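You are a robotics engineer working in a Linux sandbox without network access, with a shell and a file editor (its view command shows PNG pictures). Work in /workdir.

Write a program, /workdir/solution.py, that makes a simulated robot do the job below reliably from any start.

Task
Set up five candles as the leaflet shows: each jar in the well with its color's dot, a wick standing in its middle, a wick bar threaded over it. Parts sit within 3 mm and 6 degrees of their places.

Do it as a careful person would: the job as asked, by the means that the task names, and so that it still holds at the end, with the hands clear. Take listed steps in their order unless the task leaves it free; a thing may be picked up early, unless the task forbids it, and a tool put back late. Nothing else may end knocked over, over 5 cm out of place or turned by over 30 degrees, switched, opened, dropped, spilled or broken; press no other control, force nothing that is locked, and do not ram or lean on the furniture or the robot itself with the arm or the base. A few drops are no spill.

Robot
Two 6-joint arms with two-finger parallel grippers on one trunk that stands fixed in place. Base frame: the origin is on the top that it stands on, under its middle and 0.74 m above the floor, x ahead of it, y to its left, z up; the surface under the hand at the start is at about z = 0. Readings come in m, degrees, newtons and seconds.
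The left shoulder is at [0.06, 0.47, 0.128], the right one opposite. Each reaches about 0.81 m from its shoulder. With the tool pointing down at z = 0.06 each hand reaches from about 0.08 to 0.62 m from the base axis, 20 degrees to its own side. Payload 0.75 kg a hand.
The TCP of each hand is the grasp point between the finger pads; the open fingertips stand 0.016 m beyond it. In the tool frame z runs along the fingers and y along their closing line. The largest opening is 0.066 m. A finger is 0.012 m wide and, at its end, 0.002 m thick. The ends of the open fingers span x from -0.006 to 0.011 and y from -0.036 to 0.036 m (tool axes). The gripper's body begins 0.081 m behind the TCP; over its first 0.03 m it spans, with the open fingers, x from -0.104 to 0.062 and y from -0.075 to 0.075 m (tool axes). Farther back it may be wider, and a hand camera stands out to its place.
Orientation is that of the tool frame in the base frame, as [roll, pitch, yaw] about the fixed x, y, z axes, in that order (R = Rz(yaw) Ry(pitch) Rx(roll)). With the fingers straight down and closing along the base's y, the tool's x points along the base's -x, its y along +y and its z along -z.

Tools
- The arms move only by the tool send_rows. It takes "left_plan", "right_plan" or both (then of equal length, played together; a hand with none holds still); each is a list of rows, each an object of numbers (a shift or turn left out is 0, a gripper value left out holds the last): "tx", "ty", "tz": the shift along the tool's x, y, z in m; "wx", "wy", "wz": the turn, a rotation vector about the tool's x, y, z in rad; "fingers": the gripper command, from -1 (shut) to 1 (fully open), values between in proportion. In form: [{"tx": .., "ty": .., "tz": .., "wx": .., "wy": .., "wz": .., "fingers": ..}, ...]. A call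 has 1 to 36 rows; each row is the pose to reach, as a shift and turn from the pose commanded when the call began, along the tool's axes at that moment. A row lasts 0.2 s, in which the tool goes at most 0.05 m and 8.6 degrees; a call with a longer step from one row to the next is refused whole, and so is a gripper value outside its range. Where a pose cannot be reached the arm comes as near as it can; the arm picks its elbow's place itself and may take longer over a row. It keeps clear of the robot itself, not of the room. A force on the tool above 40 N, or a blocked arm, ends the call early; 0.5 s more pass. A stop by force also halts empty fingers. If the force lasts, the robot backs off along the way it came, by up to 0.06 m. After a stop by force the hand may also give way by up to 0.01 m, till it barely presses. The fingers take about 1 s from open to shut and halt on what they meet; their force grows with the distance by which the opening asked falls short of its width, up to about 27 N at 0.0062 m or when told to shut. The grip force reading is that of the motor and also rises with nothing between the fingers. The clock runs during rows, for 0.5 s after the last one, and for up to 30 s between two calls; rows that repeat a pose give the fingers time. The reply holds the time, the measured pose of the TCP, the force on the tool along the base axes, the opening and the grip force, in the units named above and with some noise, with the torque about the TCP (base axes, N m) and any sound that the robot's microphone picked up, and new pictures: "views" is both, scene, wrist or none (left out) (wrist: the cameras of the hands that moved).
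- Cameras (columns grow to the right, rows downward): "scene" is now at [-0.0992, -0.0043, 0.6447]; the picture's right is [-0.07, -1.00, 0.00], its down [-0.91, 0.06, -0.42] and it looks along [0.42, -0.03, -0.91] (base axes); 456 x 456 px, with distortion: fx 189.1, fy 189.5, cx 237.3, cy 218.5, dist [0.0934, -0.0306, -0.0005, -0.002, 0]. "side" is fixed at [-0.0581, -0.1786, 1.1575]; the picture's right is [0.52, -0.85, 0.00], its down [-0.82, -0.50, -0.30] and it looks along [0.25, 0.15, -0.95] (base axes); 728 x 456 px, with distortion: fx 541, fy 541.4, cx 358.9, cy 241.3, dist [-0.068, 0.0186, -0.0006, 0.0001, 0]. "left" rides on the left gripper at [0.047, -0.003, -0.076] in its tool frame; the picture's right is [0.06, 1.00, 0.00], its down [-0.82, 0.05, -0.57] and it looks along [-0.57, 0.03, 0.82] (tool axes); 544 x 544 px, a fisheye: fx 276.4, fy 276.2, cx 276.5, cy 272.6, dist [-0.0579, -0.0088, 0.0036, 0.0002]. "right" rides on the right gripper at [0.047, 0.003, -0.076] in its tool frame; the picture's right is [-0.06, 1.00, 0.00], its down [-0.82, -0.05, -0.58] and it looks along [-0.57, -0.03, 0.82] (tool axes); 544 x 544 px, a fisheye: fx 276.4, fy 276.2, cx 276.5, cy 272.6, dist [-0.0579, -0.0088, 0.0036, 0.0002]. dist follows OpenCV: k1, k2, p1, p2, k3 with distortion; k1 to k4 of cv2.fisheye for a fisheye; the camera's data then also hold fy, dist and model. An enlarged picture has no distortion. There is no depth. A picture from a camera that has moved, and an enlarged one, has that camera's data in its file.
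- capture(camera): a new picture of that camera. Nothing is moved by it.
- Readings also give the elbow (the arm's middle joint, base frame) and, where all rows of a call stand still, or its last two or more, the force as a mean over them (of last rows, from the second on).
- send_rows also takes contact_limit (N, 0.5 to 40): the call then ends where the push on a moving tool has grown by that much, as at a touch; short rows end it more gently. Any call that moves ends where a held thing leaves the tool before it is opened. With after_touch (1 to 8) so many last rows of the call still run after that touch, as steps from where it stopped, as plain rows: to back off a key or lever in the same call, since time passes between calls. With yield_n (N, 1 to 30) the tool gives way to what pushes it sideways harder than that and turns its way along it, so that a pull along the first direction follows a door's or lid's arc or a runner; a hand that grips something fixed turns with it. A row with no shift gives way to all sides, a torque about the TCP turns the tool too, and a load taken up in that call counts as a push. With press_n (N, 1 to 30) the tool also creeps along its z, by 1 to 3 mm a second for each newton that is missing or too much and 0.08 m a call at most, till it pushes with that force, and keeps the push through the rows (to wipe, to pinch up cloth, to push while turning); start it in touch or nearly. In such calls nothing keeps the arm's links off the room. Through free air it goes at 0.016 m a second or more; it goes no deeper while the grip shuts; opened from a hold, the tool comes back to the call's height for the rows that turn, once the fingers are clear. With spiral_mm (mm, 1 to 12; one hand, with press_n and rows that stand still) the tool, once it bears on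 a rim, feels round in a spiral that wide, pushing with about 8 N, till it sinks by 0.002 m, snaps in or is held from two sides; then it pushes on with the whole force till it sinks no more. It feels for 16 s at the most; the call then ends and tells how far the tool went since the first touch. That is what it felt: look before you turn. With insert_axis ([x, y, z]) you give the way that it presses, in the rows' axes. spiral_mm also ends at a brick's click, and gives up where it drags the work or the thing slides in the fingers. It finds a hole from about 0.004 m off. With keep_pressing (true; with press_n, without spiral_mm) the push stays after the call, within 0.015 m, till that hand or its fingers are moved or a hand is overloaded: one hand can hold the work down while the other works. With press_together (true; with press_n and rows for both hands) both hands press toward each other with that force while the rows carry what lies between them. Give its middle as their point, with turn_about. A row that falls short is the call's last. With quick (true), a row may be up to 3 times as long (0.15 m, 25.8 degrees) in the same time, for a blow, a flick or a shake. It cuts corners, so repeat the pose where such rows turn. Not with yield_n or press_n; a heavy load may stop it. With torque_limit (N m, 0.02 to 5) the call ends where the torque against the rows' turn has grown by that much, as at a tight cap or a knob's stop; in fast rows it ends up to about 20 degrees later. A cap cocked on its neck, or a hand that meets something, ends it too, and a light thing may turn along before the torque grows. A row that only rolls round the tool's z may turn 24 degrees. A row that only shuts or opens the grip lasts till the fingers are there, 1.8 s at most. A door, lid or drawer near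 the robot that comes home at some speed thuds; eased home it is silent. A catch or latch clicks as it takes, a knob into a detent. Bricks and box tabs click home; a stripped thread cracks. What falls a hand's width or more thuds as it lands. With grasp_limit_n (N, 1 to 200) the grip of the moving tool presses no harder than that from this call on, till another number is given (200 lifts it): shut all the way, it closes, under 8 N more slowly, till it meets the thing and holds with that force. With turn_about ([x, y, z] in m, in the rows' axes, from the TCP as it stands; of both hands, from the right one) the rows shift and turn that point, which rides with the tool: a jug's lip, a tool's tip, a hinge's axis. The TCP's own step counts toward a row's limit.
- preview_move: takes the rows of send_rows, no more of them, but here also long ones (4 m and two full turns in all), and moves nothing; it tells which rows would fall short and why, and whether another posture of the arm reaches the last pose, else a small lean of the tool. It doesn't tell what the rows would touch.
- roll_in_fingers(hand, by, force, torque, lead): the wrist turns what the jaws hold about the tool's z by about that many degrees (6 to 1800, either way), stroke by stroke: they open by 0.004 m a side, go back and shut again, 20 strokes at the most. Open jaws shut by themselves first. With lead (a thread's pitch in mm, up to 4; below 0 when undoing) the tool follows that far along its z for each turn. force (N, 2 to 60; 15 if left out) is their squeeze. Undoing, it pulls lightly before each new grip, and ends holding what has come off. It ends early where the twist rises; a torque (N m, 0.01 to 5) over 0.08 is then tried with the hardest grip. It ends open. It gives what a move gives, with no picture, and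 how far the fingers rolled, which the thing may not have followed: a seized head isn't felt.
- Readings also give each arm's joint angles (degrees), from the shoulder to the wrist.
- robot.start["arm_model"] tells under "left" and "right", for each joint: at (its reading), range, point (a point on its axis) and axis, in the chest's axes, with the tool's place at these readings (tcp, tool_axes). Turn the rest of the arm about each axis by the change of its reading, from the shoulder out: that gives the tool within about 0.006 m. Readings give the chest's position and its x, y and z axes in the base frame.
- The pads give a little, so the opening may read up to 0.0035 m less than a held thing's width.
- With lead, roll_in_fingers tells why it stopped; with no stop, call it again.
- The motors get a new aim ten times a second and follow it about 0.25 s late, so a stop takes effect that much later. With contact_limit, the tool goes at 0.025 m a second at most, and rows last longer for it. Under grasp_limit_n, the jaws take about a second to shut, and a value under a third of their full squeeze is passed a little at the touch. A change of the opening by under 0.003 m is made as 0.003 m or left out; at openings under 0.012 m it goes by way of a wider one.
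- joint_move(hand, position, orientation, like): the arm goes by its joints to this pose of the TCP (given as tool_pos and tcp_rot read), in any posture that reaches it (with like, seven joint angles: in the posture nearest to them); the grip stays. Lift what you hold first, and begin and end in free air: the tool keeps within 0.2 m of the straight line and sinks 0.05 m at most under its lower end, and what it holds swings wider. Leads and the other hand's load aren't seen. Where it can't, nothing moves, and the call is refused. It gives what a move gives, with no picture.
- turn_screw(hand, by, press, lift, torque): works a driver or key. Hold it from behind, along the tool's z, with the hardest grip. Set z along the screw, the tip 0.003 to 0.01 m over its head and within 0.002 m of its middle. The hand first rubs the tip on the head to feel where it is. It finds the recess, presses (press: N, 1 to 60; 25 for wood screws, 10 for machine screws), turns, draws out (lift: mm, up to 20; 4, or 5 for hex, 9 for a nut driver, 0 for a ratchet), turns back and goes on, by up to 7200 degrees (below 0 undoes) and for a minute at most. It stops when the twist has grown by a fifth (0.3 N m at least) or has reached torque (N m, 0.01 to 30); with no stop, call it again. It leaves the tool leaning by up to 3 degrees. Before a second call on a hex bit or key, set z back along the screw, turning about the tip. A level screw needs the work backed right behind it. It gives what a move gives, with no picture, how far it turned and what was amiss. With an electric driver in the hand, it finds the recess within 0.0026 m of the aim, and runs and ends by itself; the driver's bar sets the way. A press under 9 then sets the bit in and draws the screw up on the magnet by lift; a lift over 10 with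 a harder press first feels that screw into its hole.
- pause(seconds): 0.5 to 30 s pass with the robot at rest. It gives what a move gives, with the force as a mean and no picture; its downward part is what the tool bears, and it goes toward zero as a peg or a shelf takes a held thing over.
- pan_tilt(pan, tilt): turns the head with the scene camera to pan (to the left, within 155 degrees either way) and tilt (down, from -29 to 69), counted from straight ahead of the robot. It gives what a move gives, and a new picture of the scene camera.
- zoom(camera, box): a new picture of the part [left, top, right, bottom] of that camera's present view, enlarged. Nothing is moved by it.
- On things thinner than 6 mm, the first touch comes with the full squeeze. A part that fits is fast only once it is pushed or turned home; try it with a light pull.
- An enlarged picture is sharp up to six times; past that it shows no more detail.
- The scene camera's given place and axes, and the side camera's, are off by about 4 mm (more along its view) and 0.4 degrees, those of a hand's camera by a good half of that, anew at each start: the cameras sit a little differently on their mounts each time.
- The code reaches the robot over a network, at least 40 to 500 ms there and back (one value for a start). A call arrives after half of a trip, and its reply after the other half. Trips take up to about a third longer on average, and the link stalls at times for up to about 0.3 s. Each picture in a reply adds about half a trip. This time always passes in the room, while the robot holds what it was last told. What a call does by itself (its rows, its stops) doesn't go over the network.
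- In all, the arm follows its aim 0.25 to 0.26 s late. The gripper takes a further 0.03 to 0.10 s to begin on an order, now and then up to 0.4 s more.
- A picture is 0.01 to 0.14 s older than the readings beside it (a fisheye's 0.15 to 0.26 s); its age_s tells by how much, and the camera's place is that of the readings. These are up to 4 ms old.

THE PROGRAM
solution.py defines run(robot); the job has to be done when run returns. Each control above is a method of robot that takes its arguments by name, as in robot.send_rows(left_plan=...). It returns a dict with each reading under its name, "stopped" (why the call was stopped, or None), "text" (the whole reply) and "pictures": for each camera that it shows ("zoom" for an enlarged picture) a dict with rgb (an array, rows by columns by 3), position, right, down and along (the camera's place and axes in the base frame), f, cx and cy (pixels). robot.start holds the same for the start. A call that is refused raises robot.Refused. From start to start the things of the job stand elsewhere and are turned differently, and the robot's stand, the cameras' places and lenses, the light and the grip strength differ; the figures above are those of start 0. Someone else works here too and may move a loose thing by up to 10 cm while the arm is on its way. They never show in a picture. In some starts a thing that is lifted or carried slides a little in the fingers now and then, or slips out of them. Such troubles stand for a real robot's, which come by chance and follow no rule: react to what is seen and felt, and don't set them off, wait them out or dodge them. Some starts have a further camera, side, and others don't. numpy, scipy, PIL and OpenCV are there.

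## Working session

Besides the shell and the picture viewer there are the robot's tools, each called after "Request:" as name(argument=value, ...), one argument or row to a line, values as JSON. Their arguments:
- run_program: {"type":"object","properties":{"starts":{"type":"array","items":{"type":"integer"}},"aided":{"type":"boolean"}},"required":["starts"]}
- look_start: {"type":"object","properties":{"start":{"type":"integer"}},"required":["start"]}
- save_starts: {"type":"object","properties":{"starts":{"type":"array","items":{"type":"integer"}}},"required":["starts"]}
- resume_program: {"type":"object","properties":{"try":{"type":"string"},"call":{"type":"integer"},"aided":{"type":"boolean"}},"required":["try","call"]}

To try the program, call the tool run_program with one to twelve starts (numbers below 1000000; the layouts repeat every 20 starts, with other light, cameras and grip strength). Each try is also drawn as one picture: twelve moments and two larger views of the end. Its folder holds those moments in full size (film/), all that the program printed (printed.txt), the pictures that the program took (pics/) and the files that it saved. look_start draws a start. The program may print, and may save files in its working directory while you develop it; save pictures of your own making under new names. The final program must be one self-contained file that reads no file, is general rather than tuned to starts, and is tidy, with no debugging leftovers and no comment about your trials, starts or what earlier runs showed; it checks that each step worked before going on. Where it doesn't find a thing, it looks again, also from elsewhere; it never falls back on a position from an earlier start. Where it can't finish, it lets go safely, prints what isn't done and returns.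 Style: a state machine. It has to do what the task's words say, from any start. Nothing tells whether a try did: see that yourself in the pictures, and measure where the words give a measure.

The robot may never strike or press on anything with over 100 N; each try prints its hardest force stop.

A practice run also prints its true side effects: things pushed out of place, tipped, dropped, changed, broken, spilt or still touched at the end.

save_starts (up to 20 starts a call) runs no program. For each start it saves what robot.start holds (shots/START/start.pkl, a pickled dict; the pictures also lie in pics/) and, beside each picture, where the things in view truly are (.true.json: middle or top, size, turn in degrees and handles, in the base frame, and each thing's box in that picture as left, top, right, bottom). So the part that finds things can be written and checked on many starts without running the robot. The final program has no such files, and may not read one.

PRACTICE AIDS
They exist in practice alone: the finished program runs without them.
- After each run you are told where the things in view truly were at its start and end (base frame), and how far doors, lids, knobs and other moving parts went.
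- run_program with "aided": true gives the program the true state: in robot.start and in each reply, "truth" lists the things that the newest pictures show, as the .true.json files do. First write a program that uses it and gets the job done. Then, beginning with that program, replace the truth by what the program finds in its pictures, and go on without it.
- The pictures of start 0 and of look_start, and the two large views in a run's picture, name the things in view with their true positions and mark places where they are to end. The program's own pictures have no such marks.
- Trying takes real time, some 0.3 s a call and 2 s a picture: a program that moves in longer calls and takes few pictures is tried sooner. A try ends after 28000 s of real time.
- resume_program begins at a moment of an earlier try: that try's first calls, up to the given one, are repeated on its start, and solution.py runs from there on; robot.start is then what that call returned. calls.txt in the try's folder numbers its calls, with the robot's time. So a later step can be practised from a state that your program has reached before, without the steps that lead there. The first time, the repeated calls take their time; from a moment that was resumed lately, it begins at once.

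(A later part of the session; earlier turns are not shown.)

View /workdir/tmp/a.png

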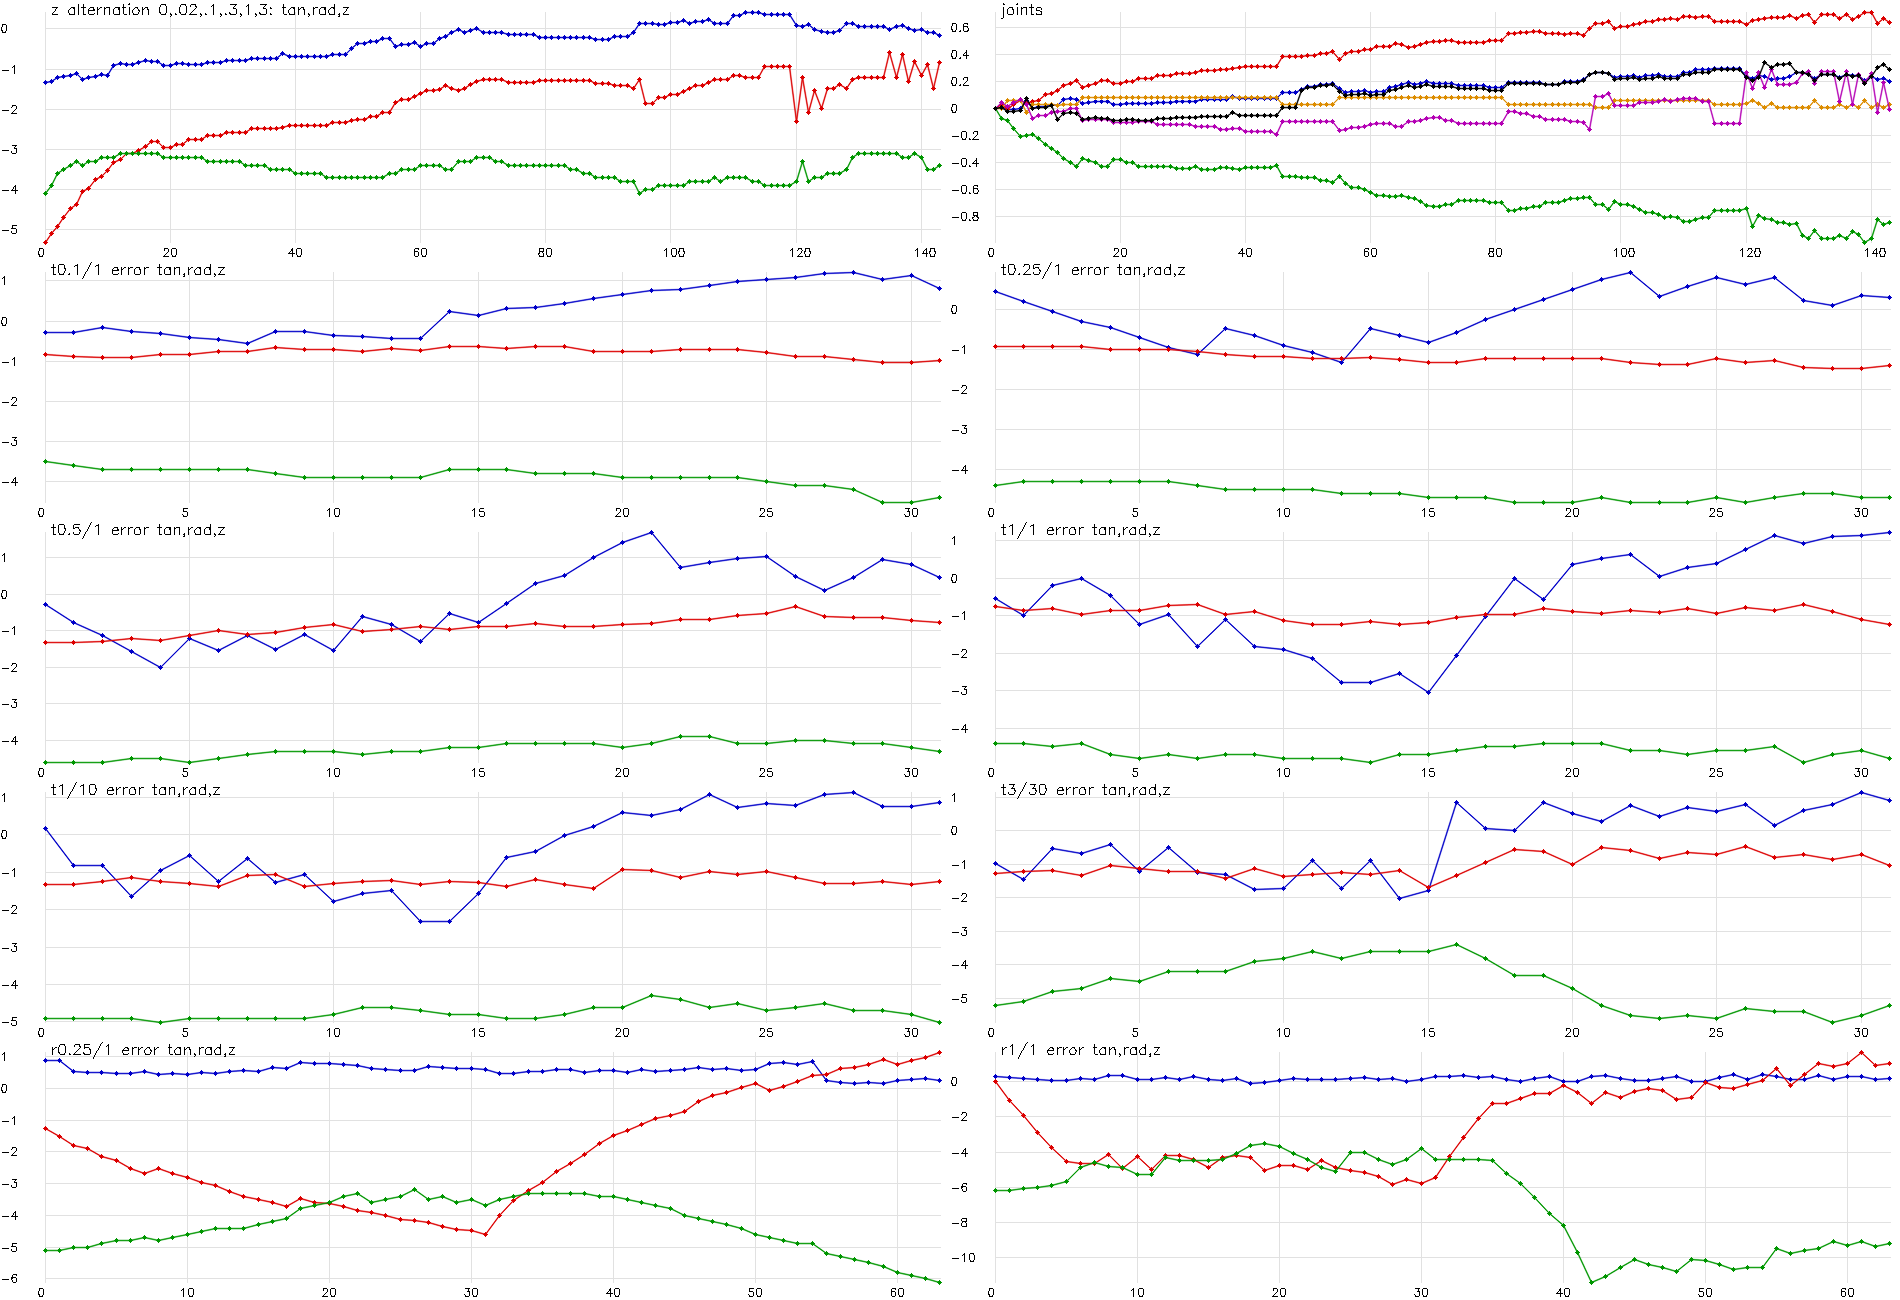

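```bash
cd /workdir; ls; ls dev tmp runs; cat dev/base.py dev/kin.py
```

```text
dev
pics
runs
shots
solution.py
start0
tmp
dev:
base.py
kin.py
v0.py

runs:
002_start3
003_start0
004_start0
005_start0
005_start1
005_start19
006_start0
006_start1
006_start12
006_start19
006_start6
006_start8
007_start0
007_start1
008_start0

tmp:
a.png
m1.py
m2.py
m3.py
m4.py
m5.py
m6.py
m7.py
m8.py
m9.py
mont.py
plot.py
pnp.pkl
sc0.png
sc1.png
sc2.png
sc3.png
truth.py
util.py
import numpy as np, cv2, pickle
from scipy.spatial.transform import Rotation as Rot
np.set_printoptions(precision=4,suppress=True,linewidth=200)
DOWN=np.diag([-1.,1.,-1.])
def Rz(d): return Rot.from_euler('z',d,degrees=True).as_matrix()
def Ry(d): return Rot.from_euler('y',d,degrees=True).as_matrix()
def Rx(d): return Rot.from_euler('x',d,degrees=True).as_matrix()
class Bot:
    def __init__(s,robot):
        s.robot=robot; s.r=robot.start; s.log=[]
        s.cmd={h:s.pose(h) for h in('left','right')}
    def pose(s,h):
        return np.array(s.r[h+'_tool_pos']),Rot.from_euler('xyz',s.r[h+'_tcp_rot'],degrees=True).as_matrix()
    def call(s,name,**k):
        r=getattr(s.robot,name)(**k)
        if 'left_tool_pos' in r: s.r=r
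        s.log.append((name,{a:b for a,b in k.items()},{a:b for a,b in r.items() if a!='pictures'},{a:np.array(b[0]) for a,b in s.cmd.items()},{a:np.array(b[1]) for a,b in s.cmd.items()}))
        if r.get('stopped'): print('STOPPED',r['stopped'])
        return r
    def go(s,h,p,R=None,step=0.025,hold=0,fingers=None,**k):
        p0,R0=s.cmd[h]; R=R0 if R is None else R; p=np.array(p,float)
        d=R0.T@(p-p0); w=Rot.from_matrix(R0.T@R).as_rotvec()
        n=int(max(1,np.ceil(np.linalg.norm(d)/step),np.ceil(np.linalg.norm(w)/0.12)))
        if n+hold>36:
            s.go(h,(p+p0)/2,R0@Rot.from_rotvec(w/2).as_matrix(),step); return s.go(h,p,R,step,hold,fingers,**k)
        rows=[dict(zip(('tx','ty','tz','wx','wy','wz'),map(float,np.r_[d,w]*min(1,i/n)))) for i in range(1,n+1+hold)]
        if fingers is not None: rows[0]['fingers']=fingers
        s.cmd[h]=(p,R)
        return s.call('send_rows',**{h+'_plan':rows},**k)
    def err(s,h):
        p,R=s.pose(h); return (p-s.cmd[h][0])*1000, np.degrees(Rot.from_matrix(R@s.cmd[h][1].T).as_rotvec())
    def save(s): pickle.dump(s.log,open('log.pkl','wb'))
def project(p,P):
    d=np.atleast_2d(P)-p['position']; c=np.c_[d@p['right'],d@p['down'],d@p['along']]
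    m=p.get('model'); fy=p.get('fy',p['f'])
    if m=='fisheye':
        r=np.hypot(c[:,0],c[:,1]); th=np.arctan2(r,c[:,2]); k=p['dist']
        td=th*(1+k[0]*th**2+k[1]*th**4+k[2]*th**6+k[3]*th**8); x=c[:,:2]*(td/np.maximum(r,1e-9))[:,None]
    else:
        x=c[:,:2]/c[:,2:]
        if m=='radial':
            k1,k2,p1,p2,k3=p['dist']; r2=(x**2).sum(1); a,b=x.T
            g=1+k1*r2+k2*r2**2+k3*r2**3
            x=np.c_[a*g+2*p1*a*b+p2*(r2+2*a*a),b*g+p1*(r2+2*b*b)+2*p2*a*b]
    return x*[p['f'],fy]+[p['cx'],p['cy']]
def zoom_at(b,cam,P,half):
    p=b.call('capture',camera=cam)['pictures'][cam]; c=project(p,P)[0]; n=p['rgb'].shape[0]
    c=np.clip(c,half,n-half)
    return b.call('zoom',camera=cam,box=[int(c[0]-half),int(c[1]-half),int(c[0]+half),int(c[1]+half)])['pictures']['zoom']
J6=[0,1,3,4,5,6]
class Kin:
    def __init__(s,start,h):
        m=start['arm_model'][h]; c=np.array(start['chest position'])
        s.q0=np.radians(np.array(m['at'])[J6]); s.pt=np.array(m['point'])[J6]+c
        s.ax=np.array(m['axis'])[J6]; s.ax/=np.linalg.norm(s.ax,axis=1)[:,None]
        s.p0=np.array(m['tcp'])+c; s.R0=Rot.from_matrix(np.array(m['tool_axes']).T).as_matrix()
    def fk(s,q,jac=False):
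        R=np.eye(3); t=np.zeros(3); A=[];P=[]
        for i in range(6):
            a=R@s.ax[i]; p=R@s.pt[i]+t; A.append(a);P.append(p)
            Q=Rot.from_rotvec(a*(q[i]-s.q0[i])).as_matrix(); R=Q@R; t=Q@(t-p)+p
        p=R@s.p0+t; R=R@s.R0
        if not jac: return p,R
        A=np.array(A);P=np.array(P)
        return p,R,np.vstack([np.cross(A,p-P).T,A.T])
    def ik(s,p,R,q):
        q=q.copy()
        for i in range(30):
            pp,RR,J=s.fk(q,True); e=np.r_[p-pp,Rot.from_matrix(R@RR.T).as_rotvec()]
            if np.abs(e).max()<1e-6: break
            d=np.linalg.solve(J.T@J+1e-8*np.eye(6),J.T@e); q+=d/max(1,np.abs(d).max()/0.3)
        return q
def seed(h,p,R):
    sg=1 if h=='left' else -1
    w=p-0.2*R[:,2]-[0.06,0.47*sg,0.128]; az=np.arctan2(w[1],w[0]); q1=-sg*az
    yaw=np.arctan2(-R[1,0],-R[0,0]); q6=(q1+sg*yaw+np.pi)%(2*np.pi)-np.pi
    return np.array([q1,0.2,1.5,0,1.4,q6])
class Bot2(Bot):
    def __init__(s,robot):
        Bot.__init__(s,robot); s.K={h:Kin(robot.start,h) for h in('left','right')}
    def q(s,h): return np.radians(np.array(s.r[h+'_joint angles'])[J6])
    def call(s,name,**k):
        r=Bot.call(s,name,**k)
        if r.get('stopped') or 'out of reach' in r['text']:
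            print('RESYNC',r['text'][:200])
            for h in('left','right'):
                if h+'_plan' in k: s.cmd[h]=s.pose(h)
        return r
    def sync(s,h,p,R):
        s.cmd[h]=(np.array(p,float),R)
        return s.call('joint_move',hand=h,position=list(map(float,p)),orientation=list(map(float,Rot.from_matrix(R).as_euler('xyz',degrees=True))),like=s.r[h+'_joint angles'])
    def go(s,h,p,R=None,step=0.025,hold=0,fingers=None,**k):
        p0,R0=s.cmd[h]; R=R0 if R is None else R; p=np.array(p,float); K=s.K[h]
        qa=K.ik(p0,R0,s.q(h)); qb=K.ik(p,R,seed(h,p,R))
        assert abs(qb[5])<3.0,qb
        ts=np.linspace(0,1,9); Rs=[K.fk(qa+(qb-qa)*t)[1] for t in ts]
        ang=max(Rot.from_matrix(a.T@b).magnitude() for a,b in zip(Rs,Rs[1:]))*8
        n=int(max(1,np.ceil(np.linalg.norm(p-p0)/step),np.ceil(ang/0.12)))
        path=[(p0+(p-p0)*i/n,K.fk(qa+(qb-qa)*i/n)[1]) for i in range(1,n)]+[(p,R)]*(1+hold)
        while path:
            part,path=path[:22],path[22:]; p0,R0=s.cmd[h]
            rows=[dict(zip(('tx','ty','tz','wx','wy','wz'),map(float,np.r_[R0.T@(a-p0),Rot.from_matrix(R0.T@b).as_rotvec()]))) for a,b in part]
            if fingers is not None: rows[0]['fingers']=fingers
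            s.cmd[h]=part[-1]; r=s.call('send_rows',**{h+'_plan':rows},**k)
            if r['stopped'] or 'out of reach' in r['text']: break
        return r
```

```bash
cd /workdir; cat dev/v0.py; cat tmp/util.py tmp/truth.py tmp/plot.py tmp/mont.py
```

```text
import numpy as np, cv2
from scipy.spatial.transform import Rotation

def unit(v):
    v = np.asarray(v, float)
    return v / np.maximum(np.linalg.norm(v, axis=-1, keepdims=True), 1e-12)
def turn(w):
    return cv2.Rodrigues(np.asarray(w, float))[0]
def turn_of(R):
    return Rotation.from_matrix(R).as_rotvec()
def pose(p=(0, 0, 0), R=np.eye(3)):
    T = np.eye(4); T[:3, :3], T[:3, 3] = R, p
    return T
def twist(x):
    return pose(x[:3], turn(x[3:]))
def twist_of(T):
    return np.r_[T[:3, 3], turn_of(T[:3, :3])]
def inv(T):
    return pose(-T[:3, :3].T @ T[:3, 3], T[:3, :3].T)
def apply(T, P):
    return np.asarray(P, float) @ T[:3, :3].T + T[:3, 3]

class View:
    def __init__(self, pic):
        self.rgb = np.asarray(pic['rgb'], np.float32)
        self.T = pose(pic['position'], Rotation.from_matrix(np.column_stack([pic['right'], pic['down'], pic['along']])).as_matrix())
        self.f = np.array([pic['f'], pic.get('fy', pic['f'])]); self.c = np.array([pic['cx'], pic['cy']])
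        self.model, self.dist = pic.get('model'), pic.get('dist')
        self.smooth = cv2.GaussianBlur(self.rgb, (0, 0), 0.8)
        self.tensor=None
    def project(self, C):
        C = np.asarray(C, float); x, y, z = C[..., 0], C[..., 1], C[..., 2]
        if self.model == 'fisheye':
            r = np.maximum(np.hypot(x, y), 1e-9); a = np.arctan2(r, z); k = self.dist; s = a * a
            g = a * (1 + s * (k[0] + s * (k[1] + s * (k[2] + s * k[3])))) / r
            u, v = x * g, y * g
        else:
            z = np.maximum(z, 1e-4); u, v = x / z, y / z
            if self.model:
                k1, k2, p1, p2, k3 = self.dist; s = np.minimum(u * u + v * v, 3.0); g = 1 + s * (k1 + s * (k2 + s * k3))
                u, v = u * g + 2 * p1 * u * v + p2 * (s + 2 * u * u), v * g + p1 * (s + 2 * v * v) + 2 * p2 * u * v
        return np.stack([u, v], -1) * self.f + self.c
    def pixels(self, P):
        return self.project(apply(inv(self.T), P))
    def sample(self, uv, image=None):
        image = self.smooth if image is None else image
        flat = np.asarray(uv, np.float32).reshape(-1, 2); n=len(flat)
        flat = np.resize(flat, (-(-n // 1000), 1000, 2))
        out = cv2.remap(image, flat, None, cv2.INTER_LINEAR, borderMode=cv2.BORDER_REPLICATE)
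        return out.reshape((-1,) + image.shape[2:])[:n].reshape(uv.shape[:-1] + image.shape[2:])
    def inside(self, uv, margin=3):
        h, w = self.rgb.shape[:2]
        ok = (uv[..., 0] > margin) & (uv[..., 1] > margin) & (uv[..., 0] < w - 1 - margin) & (uv[..., 1] < h - 1 - margin)
        if self.model == 'fisheye':
            ok &= np.linalg.norm(uv - self.c, axis=-1) < 275 - margin
        return ok

def ring(c, r, n, a0=0, a1=2*np.pi):
    a = a0 + (np.arange(n) + .5) / n * (a1 - a0); d = np.c_[np.cos(a), np.sin(a), np.zeros(n)]
    return np.asarray(c) + r * d, np.c_[-d[:, 1], d[:, 0], d[:, 2]]
def line(a, b, n):
    a, b = np.asarray(a, float), np.asarray(b, float)
    return a + ((np.arange(n) + .5) / n)[:, None] * (b - a), np.tile(unit(b - a), (n, 1))
def join(parts):
    return np.vstack([p[0] for p in parts]), np.vstack([p[1] for p in parts])

def linearise(view, M, P, D):
    """M: model frame in camera frame."""
    uv = view.project(apply(M, P)); t = unit(view.project(apply(M, P + 1e-4 * D)) - uv)
    J = np.stack([(view.project(apply(M @ twist(e), P)) - uv) / 1e-5 for e in np.eye(6) * 1e-5], -1)
    return uv, np.c_[-t[:, 1], t[:, 0]], J

def edge_profile(view, uv, n, reach):
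    s = np.arange(-reach - 1, reach + 1.01, 0.5); t = np.c_[n[:, 1], -n[:, 0]]
    prof = sum(view.sample(uv[:, None] + s[None, :, None] * n[:, None] + k * t[:, None]) for k in (-1, 0, 1)) / 3
    g = np.linalg.norm(prof[:, 2:] - prof[:, :-2], axis=-1)
    return s[1:-1], g, prof

def fit(view, M, outline, sigma, reaches=(8, 5, 3, 2), floor=2.0):
    M0 = M
    for reach in reaches:
        P, D = outline(inv(M)[:3, 3])
        uv, n, J = linearise(view, M, P, D)
        s, g, prof = edge_profile(view, uv, n, reach)
        ok = view.inside(uv, reach + 2) & (prof.max(-1).min(1) > 45)
        mid = g[:, 1:-1]; peak = (mid >= g[:, :-2]) & (mid > g[:, 2:]) & (mid > floor)
        k = np.argmax(np.sqrt(mid) * peak * np.exp(-.5 * (s[1:-1] / reach) ** 2), 1); i = np.arange(len(k))
        a, b, c = g[i, k], g[i, k + 1], g[i, k + 2]
        r = s[k + 1] + 0.25 * (a - c) / np.minimum(a - 2 * b + c, -1e-6)
        w0 = ok * peak[i, k] * np.minimum(b / 10, 1); r = np.where(w0 > 0, r, 0)
        A = np.einsum('ni,nij->nj', n, J); x = np.zeros(6); W = np.diag(1 / np.asarray(sigma) ** 2); off = twist_of(inv(M0) @ M)
        for scale in np.geomspace(reach, max(reach / 4, 0.5), 6):
            w = w0 / (1 + ((r - A @ x) / scale) ** 2) ** 2
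            H = A.T @ (A * w[:, None]) + W
            x = np.linalg.solve(H, A.T @ (w * r) - W @ off)
        M = M @ twist(x)
    res = r - A @ x; good = (w0 > 0) & (np.abs(res) < 1)
    return M, good.sum() / max(ok.sum(), 1), np.linalg.inv(H), (uv, n, res, good, ok)

def search(view, M, outline, steps, blur=2.0):
    P, D = outline(inv(M)[:3, 3]); uv, n, J = linearise(view, M, P, D)
    ok = view.inside(uv, 0); uv, n, J = uv[ok], n[ok], J[ok]
    im = view.smooth; gx, gy = cv2.Sobel(im, -1, 1, 0) / 8, cv2.Sobel(im, -1, 0, 1) / 8
    a, b = (gx * gx - gy * gy).sum(-1), 2 * (gx * gy).sum(-1)
    field = np.dstack([a, b]) / (np.hypot(a, b) + 16)[..., None]
    field *= cv2.erode((im.max(-1) > 45).astype(np.float32), np.ones((7, 7)))[..., None]
    field = cv2.GaussianBlur(field, (0, 0), blur)
    want = np.c_[n[:, 0] ** 2 - n[:, 1] ** 2, 2 * n[:, 0] * n[:, 1]]
    score = np.concatenate([(view.sample(uv + np.einsum('nij,kj->kni', J, part), field) * want).sum(-1).mean(-1) for part in np.array_split(steps, 1 + len(steps) // 1000)])
    return M @ twist(steps[np.argmax(score)]), score.max()

WELL_R=0.02865; PITCH=0.082
def slate_outline(eye):
    parts = []
    for k in range(-2, 3):
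        parts += [ring((0, k * PITCH, .018), WELL_R, 48), ring((-.044, k * PITCH, .018), .008, 20)]
    corners = np.array([(-.058, -.21), (.046, -.21), (.046, .21), (-.058, .21)])
    for a, b in zip(corners, np.roll(corners, -1, 0)):
        out = np.array([b[1] - a[1], a[0] - b[0]])
        z = 0 if (eye[:2] - a) @ out > 0 else .018
        if z: parts.append(line((*a, z), (*b, z), int(np.linalg.norm(b - a) / .006)))
    return join(parts)
def grid(*axes):
    return np.stack(np.meshgrid(*axes, indexing='ij'), -1).reshape(-1, len(axes))
import json,cv2,numpy as np,sys,pickle
sys.path.insert(0,'/workdir/dev'); sys.path.insert(0,'/workdir/tmp')
from base import *
from mont import mont
def load(f):
    f=f[:-4] if f.endswith('.png') else f
    p=json.load(open(f+'.json'))
    for k in('position','right','down','along','dist'):
        if k in p: p[k]=np.array(p[k])
    p['rgb']=cv2.imread(f+'.png')[:,:,::-1].copy(); return p
def rect(p,c,z,half,res):
    n=int(2*half/res); u=(np.arange(n)-n/2+.5)*res
    X,Y=np.meshgrid(c[0]-u,c[1]-u,indexing='ij')
    q=project(p,np.c_[X.ravel(),Y.ravel(),np.full(X.size,z)]).astype(np.float32).reshape(n,n,2)
    return cv2.remap(p['rgb'],q[...,0],q[...,1],cv2.INTER_CUBIC)
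def plane(p,uv,z):
    uv=np.atleast_2d(uv); d=((uv[:,:1]-p['cx'])/p['f'])*p['right']+((uv[:,1:]-p['cy'])/p['f'])*p['down']+p['along']
    return p['position']+d*((z-p['position'][2])/d[:,2])[:,None]
import json,glob,numpy as np
def truth(i):
    T={}
    for c in ['scene','side','left','right']:
        try: d=json.load(open(f'/workdir/shots/{i}/pics/000_{c}.true.json'))
        except Exception: continue
        for t in d['things']:
            T[(t['name'],tuple(t['centre']) if 'centre' in t else None)]=t
    return list(T.values())
if __name__=='__main__':
    names=set()
    for i in range(20):
        T=truth(i)
        print('---',i)
        for t in T: names.add((t['name'],tuple(t.get('size',[]))))
        print(' jars',' '.join(f"{t['name'][:3]}({t['centre'][0]:.3f},{t['centre'][1]:.3f})" for t in T if 'jar' in t['name']))
        print(' bars',' '.join(f"({t['centre'][0]:.3f},{t['centre'][1]:.3f},{t['yaw']:.0f})" for t in T if 'bar' in t['name']))
        print(' wick',' '.join(f"({t['centre'][0]:.3f},{t['centre'][1]:.3f})" for t in T if 'waxed' in t['name']))
        print(' oth',[(t['name'],t['centre'],t['yaw']) for t in T if not any(k in t['name'] for k in ['jar','bar','waxed'])])
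    print(names)
import cv2,numpy as np
COL=[(200,0,0),(0,0,220),(0,150,0),(0,140,220),(180,0,180),(0,0,0)]
def panel(series,w=950,h=260,title='',marks=True):
    im=np.full((h,w,3),255,np.uint8)
    xs=np.concatenate([np.asarray(s[0],float) for s in series]); ys=np.concatenate([np.asarray(s[1],float) for s in series])
    x0,x1,y0,y1=xs.min(),xs.max()+1e-9,ys.min(),ys.max()+1e-9
    f=lambda x,y:(int(45+(x-x0)/(x1-x0)*(w-55)),int(h-18-(y-y0)/(y1-y0)*(h-30)))
    def ticks(a,b,n):
        st=10**np.floor(np.log10((b-a)/n)); st*=min((m for m in(1,2,5,10) if (b-a)/(st*m)<=n)); return np.arange(np.ceil(a/st),b/st)*st
    for y in ticks(y0,y1,10): cv2.line(im,f(x0,y),f(x1,y),(225,225,225)); cv2.putText(im,f'{y:.3g}',(0,f(x0,y)[1]+4),0,.38,(0,0,0))
    for x in ticks(x0,x1,12): cv2.line(im,f(x,y0),f(x,y1),(225,225,225)); cv2.putText(im,f'{x:.3g}',(f(x,y0)[0]-8,h-4),0,.38,(0,0,0))
    for c,s in zip(COL*5,series):
        p=[f(a,b) for a,b in zip(s[0],s[1])]
        if len(s)<3:
            for a,b in zip(p,p[1:]): cv2.line(im,a,b,c,1,cv2.LINE_AA)
        if marks:
            for a in p: cv2.circle(im,a,2,c,-1)
    cv2.putText(im,title,(50,14),0,.5,(0,0,0)); return im
def sheet(panels,cols,out):
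    while len(panels)%cols: panels.append(np.full_like(panels[0],255))
    cv2.imwrite(out,np.vstack([np.hstack(panels[i:i+cols]) for i in range(0,len(panels),cols)]))
import cv2,sys,numpy as np
def mont(files,out,cols=4,size=None,label=True):
    ims=[cv2.imread(x) if isinstance(x,str) else x for x in files]
    H=size or max(i.shape[0] for i in ims)
    res=[]
    for f,i in zip(files,ims):
        s=H/max(i.shape[:2]); i=cv2.resize(i,None,fx=s,fy=s,interpolation=cv2.INTER_AREA if s<1 else cv2.INTER_CUBIC)
        c=np.zeros((H,H,3),np.uint8); c[:i.shape[0],:i.shape[1]]=i[:H,:H]
        if label and isinstance(f,str): cv2.putText(c,f.split('/')[-1][:-4],(3,14),0,0.5,(0,0,255),1)
        res.append(c)
    while len(res)%cols: res.append(np.zeros_like(res[0]))
    cv2.imwrite(out,np.vstack([np.hstack(res[i:i+cols]) for i in range(0,len(res),cols)]))
if __name__=='__main__':
    mont(sys.argv[4:],sys.argv[1],int(sys.argv[2]),int(sys.argv[3]))
```

View /workdir/start0/pics/000_scene.png

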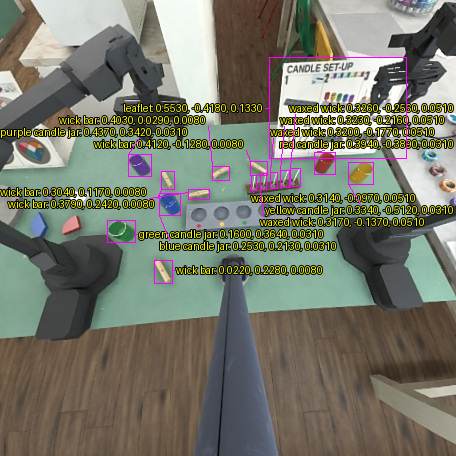

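View /workdir/start0/pics/000_side.png

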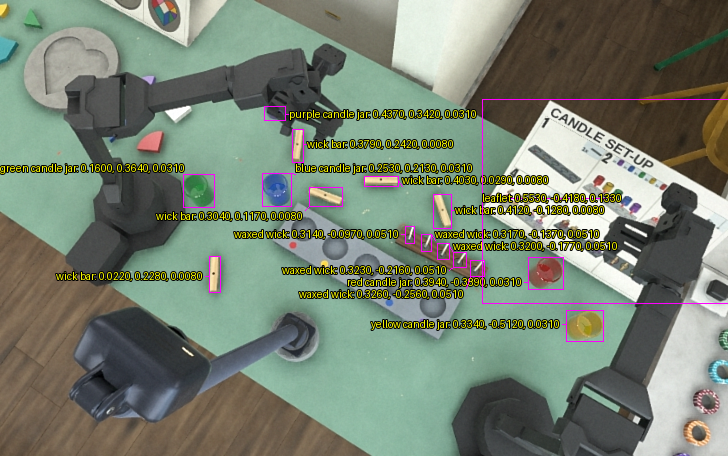

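View /workdir/shots/0/pics/000_left.png

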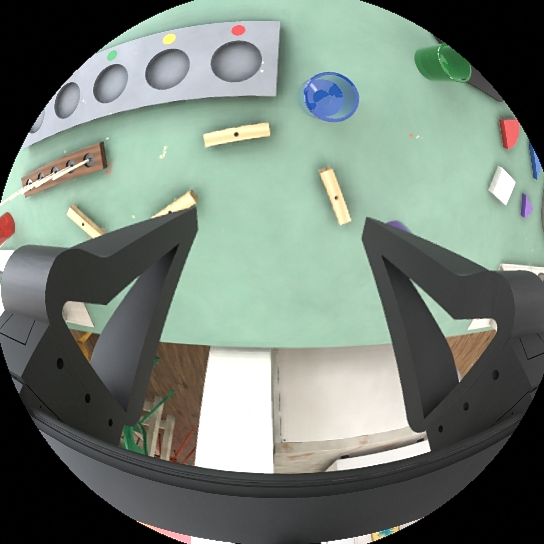

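```bash
cd /workdir; cat tmp/m5.py; cat tmp/m4.py; ls runs/003_start0/pics runs/004_start0/pics | grep png | tr '\n' ' '; python3 tmp/truth.py | head -40
```

```text
from util import pickle,sys,Rot
from v0 import *
exec(open('/workdir/dev/kin.py').read().split('class Bot2')[0])
from scipy.optimize import least_squares
np.set_printoptions(precision=2,suppress=True,linewidth=200)
out=pickle.load(open('pnp.pkl','rb'))
def frames(K,q):
    R=np.eye(3); t=np.zeros(3); A=[];P=[]
    for i in range(6):
        a=R@K.ax[i]; p=R@K.pt[i]+t; A.append(a);P.append(p)
        Q=turn(a*(q[i]-K.q0[i])); R=Q@R; t=Q@(t-p)+p
    return np.array(A),np.array(P),pose(R@K.p0+t,R@K.R0)
for variant in ('off','off+flex','off+flex+base'):
 print(variant)
 for s in out:
  st=pickle.load(open(f'/workdir/shots/{s}/start.pkl','rb'))
  for h in('right','left'):
    K=Kin(st,h); rows=[];ys=[]; recs=[r for r in out[s] if r[0]==h and r[6]>0.55 and r[8]<0.33]
    for _,i,rp,r,Tr,Tt,q_,ng,rms in recs:
        q=np.radians(np.array(rp[h+'_joint angles'])[J6]); A,P,T=frames(K,q)
        c=Tr[:3,3]; y=np.r_[(Tt[:3,3]-c)*1000,np.degrees(turn_of(Tt[:3,:3]@Tr[:3,:3].T))]
        Jc=np.vstack([np.cross(A,c-P).T*1000*np.pi/180,A.T])
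        Rt=T[:3,:3]; mount=np.block([[Rt,np.zeros((3,3))],[np.zeros((3,3)),Rt]])
        g=np.array([0,0,-1.]); hand=P[4]+0.08*Rt[:,2]
        masses=[(0.8,(P[1]+P[2])/2,1),(0.9,(P[2]+P[4])/2,2),(1.0,hand,5)]
        tau=np.array([sum(m*A[j]@np.cross(x-P[j],g) for m,x,l in masses if l>=j) for j in range(6)])
        cols=[Jc,mount]
        if 'flex' in variant: cols.append((Jc*tau)[:,[1,2,3,4]])
        if 'base' in variant: cols.append(np.eye(6)[:,:3])
        rows.append(np.hstack(cols)); ys.append(y)
    W=np.tile([1/.2]*3+[1/.05]*3,len(rows)); X=np.vstack(rows); y=np.concatenate(ys)
    sig=np.r_[[2]*6,[2]*3,[.3]*3,[5]*4,[3]*3][:X.shape[1]]
    w=W.copy()
    for it in range(5):
        x=np.linalg.solve((X.T*w**2)@X+np.diag(1/sig**2),(X.T*w**2)@y); res=(y-X@x); w=W/np.sqrt(1+(res*W/3)**2)
    res=res.reshape(-1,6)
    print(s,h[0],len(rows),'rms',res.std(0),'off',x[:6],'cam',x[6:12],'rest',x[12:])
from util import load,mont,pickle,sys
from v0 import *
np.set_printoptions(precision=2,suppress=True,linewidth=200)
SL={0:(0.204,-0.05),19:(0.204,-0.1),1:(0.254,-0.1),6:(0.254,-0.1),8:(0.204,-0.1),12:(0.254,-0.1)}
def draw(v,d):
    im=v.rgb[:,:,::-1].astype(np.uint8).copy(); uv,n,res,good,ok=d
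    for p,g,o in zip(uv,good,ok):
        if o: cv2.circle(im,tuple(int(a*8) for a in p),8,(0,255,0) if g else (0,0,255),-1,shift=3)
    return im
if __name__=='__main__':
  out={}
  for s in SL:
    log=pickle.load(open(f'/workdir/runs/006_start{s}/log.pkl','rb')); S=pose((SL[s][0]+0.006,SL[s][1],0)); ims=[]; rec=[]; import glob; files=[f for f in sorted(glob.glob(f'/workdir/runs/006_start{s}/pics/*.png')) if '000_' not in f and ('left' in f or 'right' in f)]
    for i,(n,k,r,cp,cR) in enumerate(log):
        if n!='capture': continue
        h=k['camera']; v=View(load(files.pop(0)))
        M=inv(v.T)@S
        a=np.radians(np.arange(-7,7.1,0.6)); rots=grid(a,a,np.radians([-6,-4,-2,0,2,4,6]))
        Ri=M[:3,:3].T; eye=inv(M)[:3,3]; w=rots@Ri.T; steps=np.c_[np.cross(eye,w),w]
        M1,sc=search(v,M,slate_outline,steps,3)
        M2,q,C,d=fit(v,M1,slate_outline,[.02]*3+[.1]*3,(10,8,5,3,2,2))
        T=S@inv(M2); ims.append(draw(v,d))
        rec.append((h,i,log[i-1][2],r,v.T,T,q,d[3].sum(),np.sqrt(np.mean(d[2][d[3]]**2))))
        if s==0: print(h,i,round(q,2),d[3].sum(),round(rec[-1][-1],2),(T[:3,3]-v.T[:3,3])*1000,np.degrees(turn_of(T[:3,:3]@v.T[:3,:3].T)))
    out[s]=rec
    if s==0: mont(ims[:12],'/workdir/tmp/a.png',4,480)
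    print(s,np.sort([r[6] for r in rec])[:8])
  pickle.dump(out,open('/workdir/tmp/pnp.pkl','wb'))
000_left.png 000_right.png 000_scene.png 000_side.png 001_right.png 001_scene.png 002_scene.png 003_zoom.png 004_zoom.png 005_zoom.png 006_zoom.png 007_zoom.png 008_zoom.png 009_zoom.png 010_zoom.png 011_zoom.png 000_left.png 000_right.png 000_scene.png 000_side.png 003_right.png 004_zoom.png 007_right.png 008_zoom.png 012_right.png 013_zoom.png 016_left.png 017_zoom.png 022_left.png 023_zoom.png 028_left.png 029_zoom.png 030_scene.png 031_zoom.png 033_scene.png 034_zoom.png --- 0
 jars red(0.394,-0.389) yel(0.334,-0.512) gre(0.160,0.364) blu(0.253,0.213) pur(0.437,0.342)
 bars (0.412,-0.128,-133) (0.022,0.228,32) (0.304,0.117,100) (0.379,0.242,27) (0.403,0.029,-59)
 wick (0.314,-0.097) (0.317,-0.137) (0.320,-0.177) (0.323,-0.216) (0.326,-0.256)
 oth [('leaflet', [0.553, -0.418, 0.133], -92.0)]
--- 1
 jars red(0.377,-0.425) yel(0.264,-0.506) gre(0.103,0.248) blu(0.358,0.198) pur(0.299,0.322)
 bars (0.376,0.067,87) (0.366,-0.055,163) (0.381,-0.001,1) (0.480,-0.114,-64) (0.494,0.005,-84)
 wick (0.381,-0.182) (0.384,-0.222) (0.387,-0.262) (0.391,-0.302) (0.394,-0.342)
 oth [('pouring slate', [0.254, -0.1, 0.009], -90.0)]
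--- 2
 jars red(0.440,-0.451) yel(0.258,-0.405) gre(0.528,0.245) blu(0.314,0.294) pur(0.232,0.172)
 bars (0.403,0.063,-89) (0.485,-0.061,38) (0.402,-0.035,-70) (0.336,0.174,-156) (0.453,0.113,-89)
 wick (0.418,-0.193) (0.411,-0.233) (0.405,-0.272) (0.398,-0.311) (0.391,-0.351)
 oth [('wick holder', [0.405, -0.272, 0.006], -100.0)]
--- 3
 jars red(0.232,-0.497) yel(0.211,-0.403) gre(0.397,0.324) blu(0.194,0.263) pur(0.304,0.353)
 bars (0.320,0.148,13) (0.337,0.097,-2) (0.465,0.095,125) (0.289,0.016,93) (0.415,-0.061,-47)
 wick (0.309,-0.106) (0.311,-0.146) (0.313,-0.186) (0.315,-0.225) (0.317,-0.265)
 oth [('wick holder', [0.313, -0.186, 0.006], -87.0)]
--- 4
 jars red(0.241,-0.466) yel(0.316,-0.585) gre(0.130,0.122) blu(0.334,0.105) pur(0.394,0.217)
 bars (0.437,-0.054,-4) (0.234,0.119,-29) (0.283,0.205,-162) (0.388,-0.142,67) (0.341,-0.153,89)
 wick (0.421,-0.275) (0.416,-0.314) (0.410,-0.354) (0.404,-0.394) (0.398,-0.433)
 oth [('leaflet', [0.576, -0.438, 0.133], -92.0)]
--- 5
 jars red(0.281,-0.508) yel(0.243,-0.632) gre(0.147,0.209) blu(0.308,0.147) pur(0.329,0.256)
 bars (0.370,-0.147,150) (0.111,0.117,-173) (0.498,0.055,-10) (0.360,-0.053,-177) (0.349,0.028,82)
 wick (0.381,-0.233) (0.368,-0.270) (0.355,-0.308) (0.342,-0.346) (0.329,-0.384)
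 oth [('white mosaic tile', [0.31, 0.45, 0.008], -105.0)]
--- 6
 jars red(0.254,-0.541) yel(0.346,-0.533) gre(0.280,0.219) blu(0.472,0.273) pur(0.360,0.391)
 bars (0.363,0.051,-26) (0.496,0.117,126) (0.368,0.188,123) (0.457,-0.071,-84) (0.374,-0.091,8)
 wick (0.395,-0.152) (0.386,-0.190) (0.376,-0.229) (0.367,-0.268) (0.358,-0.307)
 oth [('pouring slate', [0.254, -0.1, 0.009], -90.0)]
--- 7
 jars red(0.336,-0.415) yel(0.425,-0.420) gre(0.129,0.223) blu(0.293,0.222) pur(0.240,0.338)
 bars (0.379,-0.040,18) (0.484,0.063,153) (0.468,-0.173,-96) (0.543,0.157,26) (0.370,-0.092,170)
 wick (0.409,-0.175) (0.398,-0.213) (0.387,-0.252) (0.376,-0.290) (0.365,-0.329)
 oth [('pouring slate', [0.254, -0.1, 0.009], -90.0)]
```

```bash
cd /workdir; python3 tmp/mont.py tmp/a.png 4 480 runs/004_start0/pics/{003_right,004_zoom,007_right,008_zoom,012_right,013_zoom,016_left,017_zoom,022_left,023_zoom,028_left,029_zoom}.png; python3 tmp/mont.py tmp/b.png 3 456 runs/003_start0/pics/{003,004,005,006,007,008,009,010,011}_zoom.png
```

```text
(no output)
```

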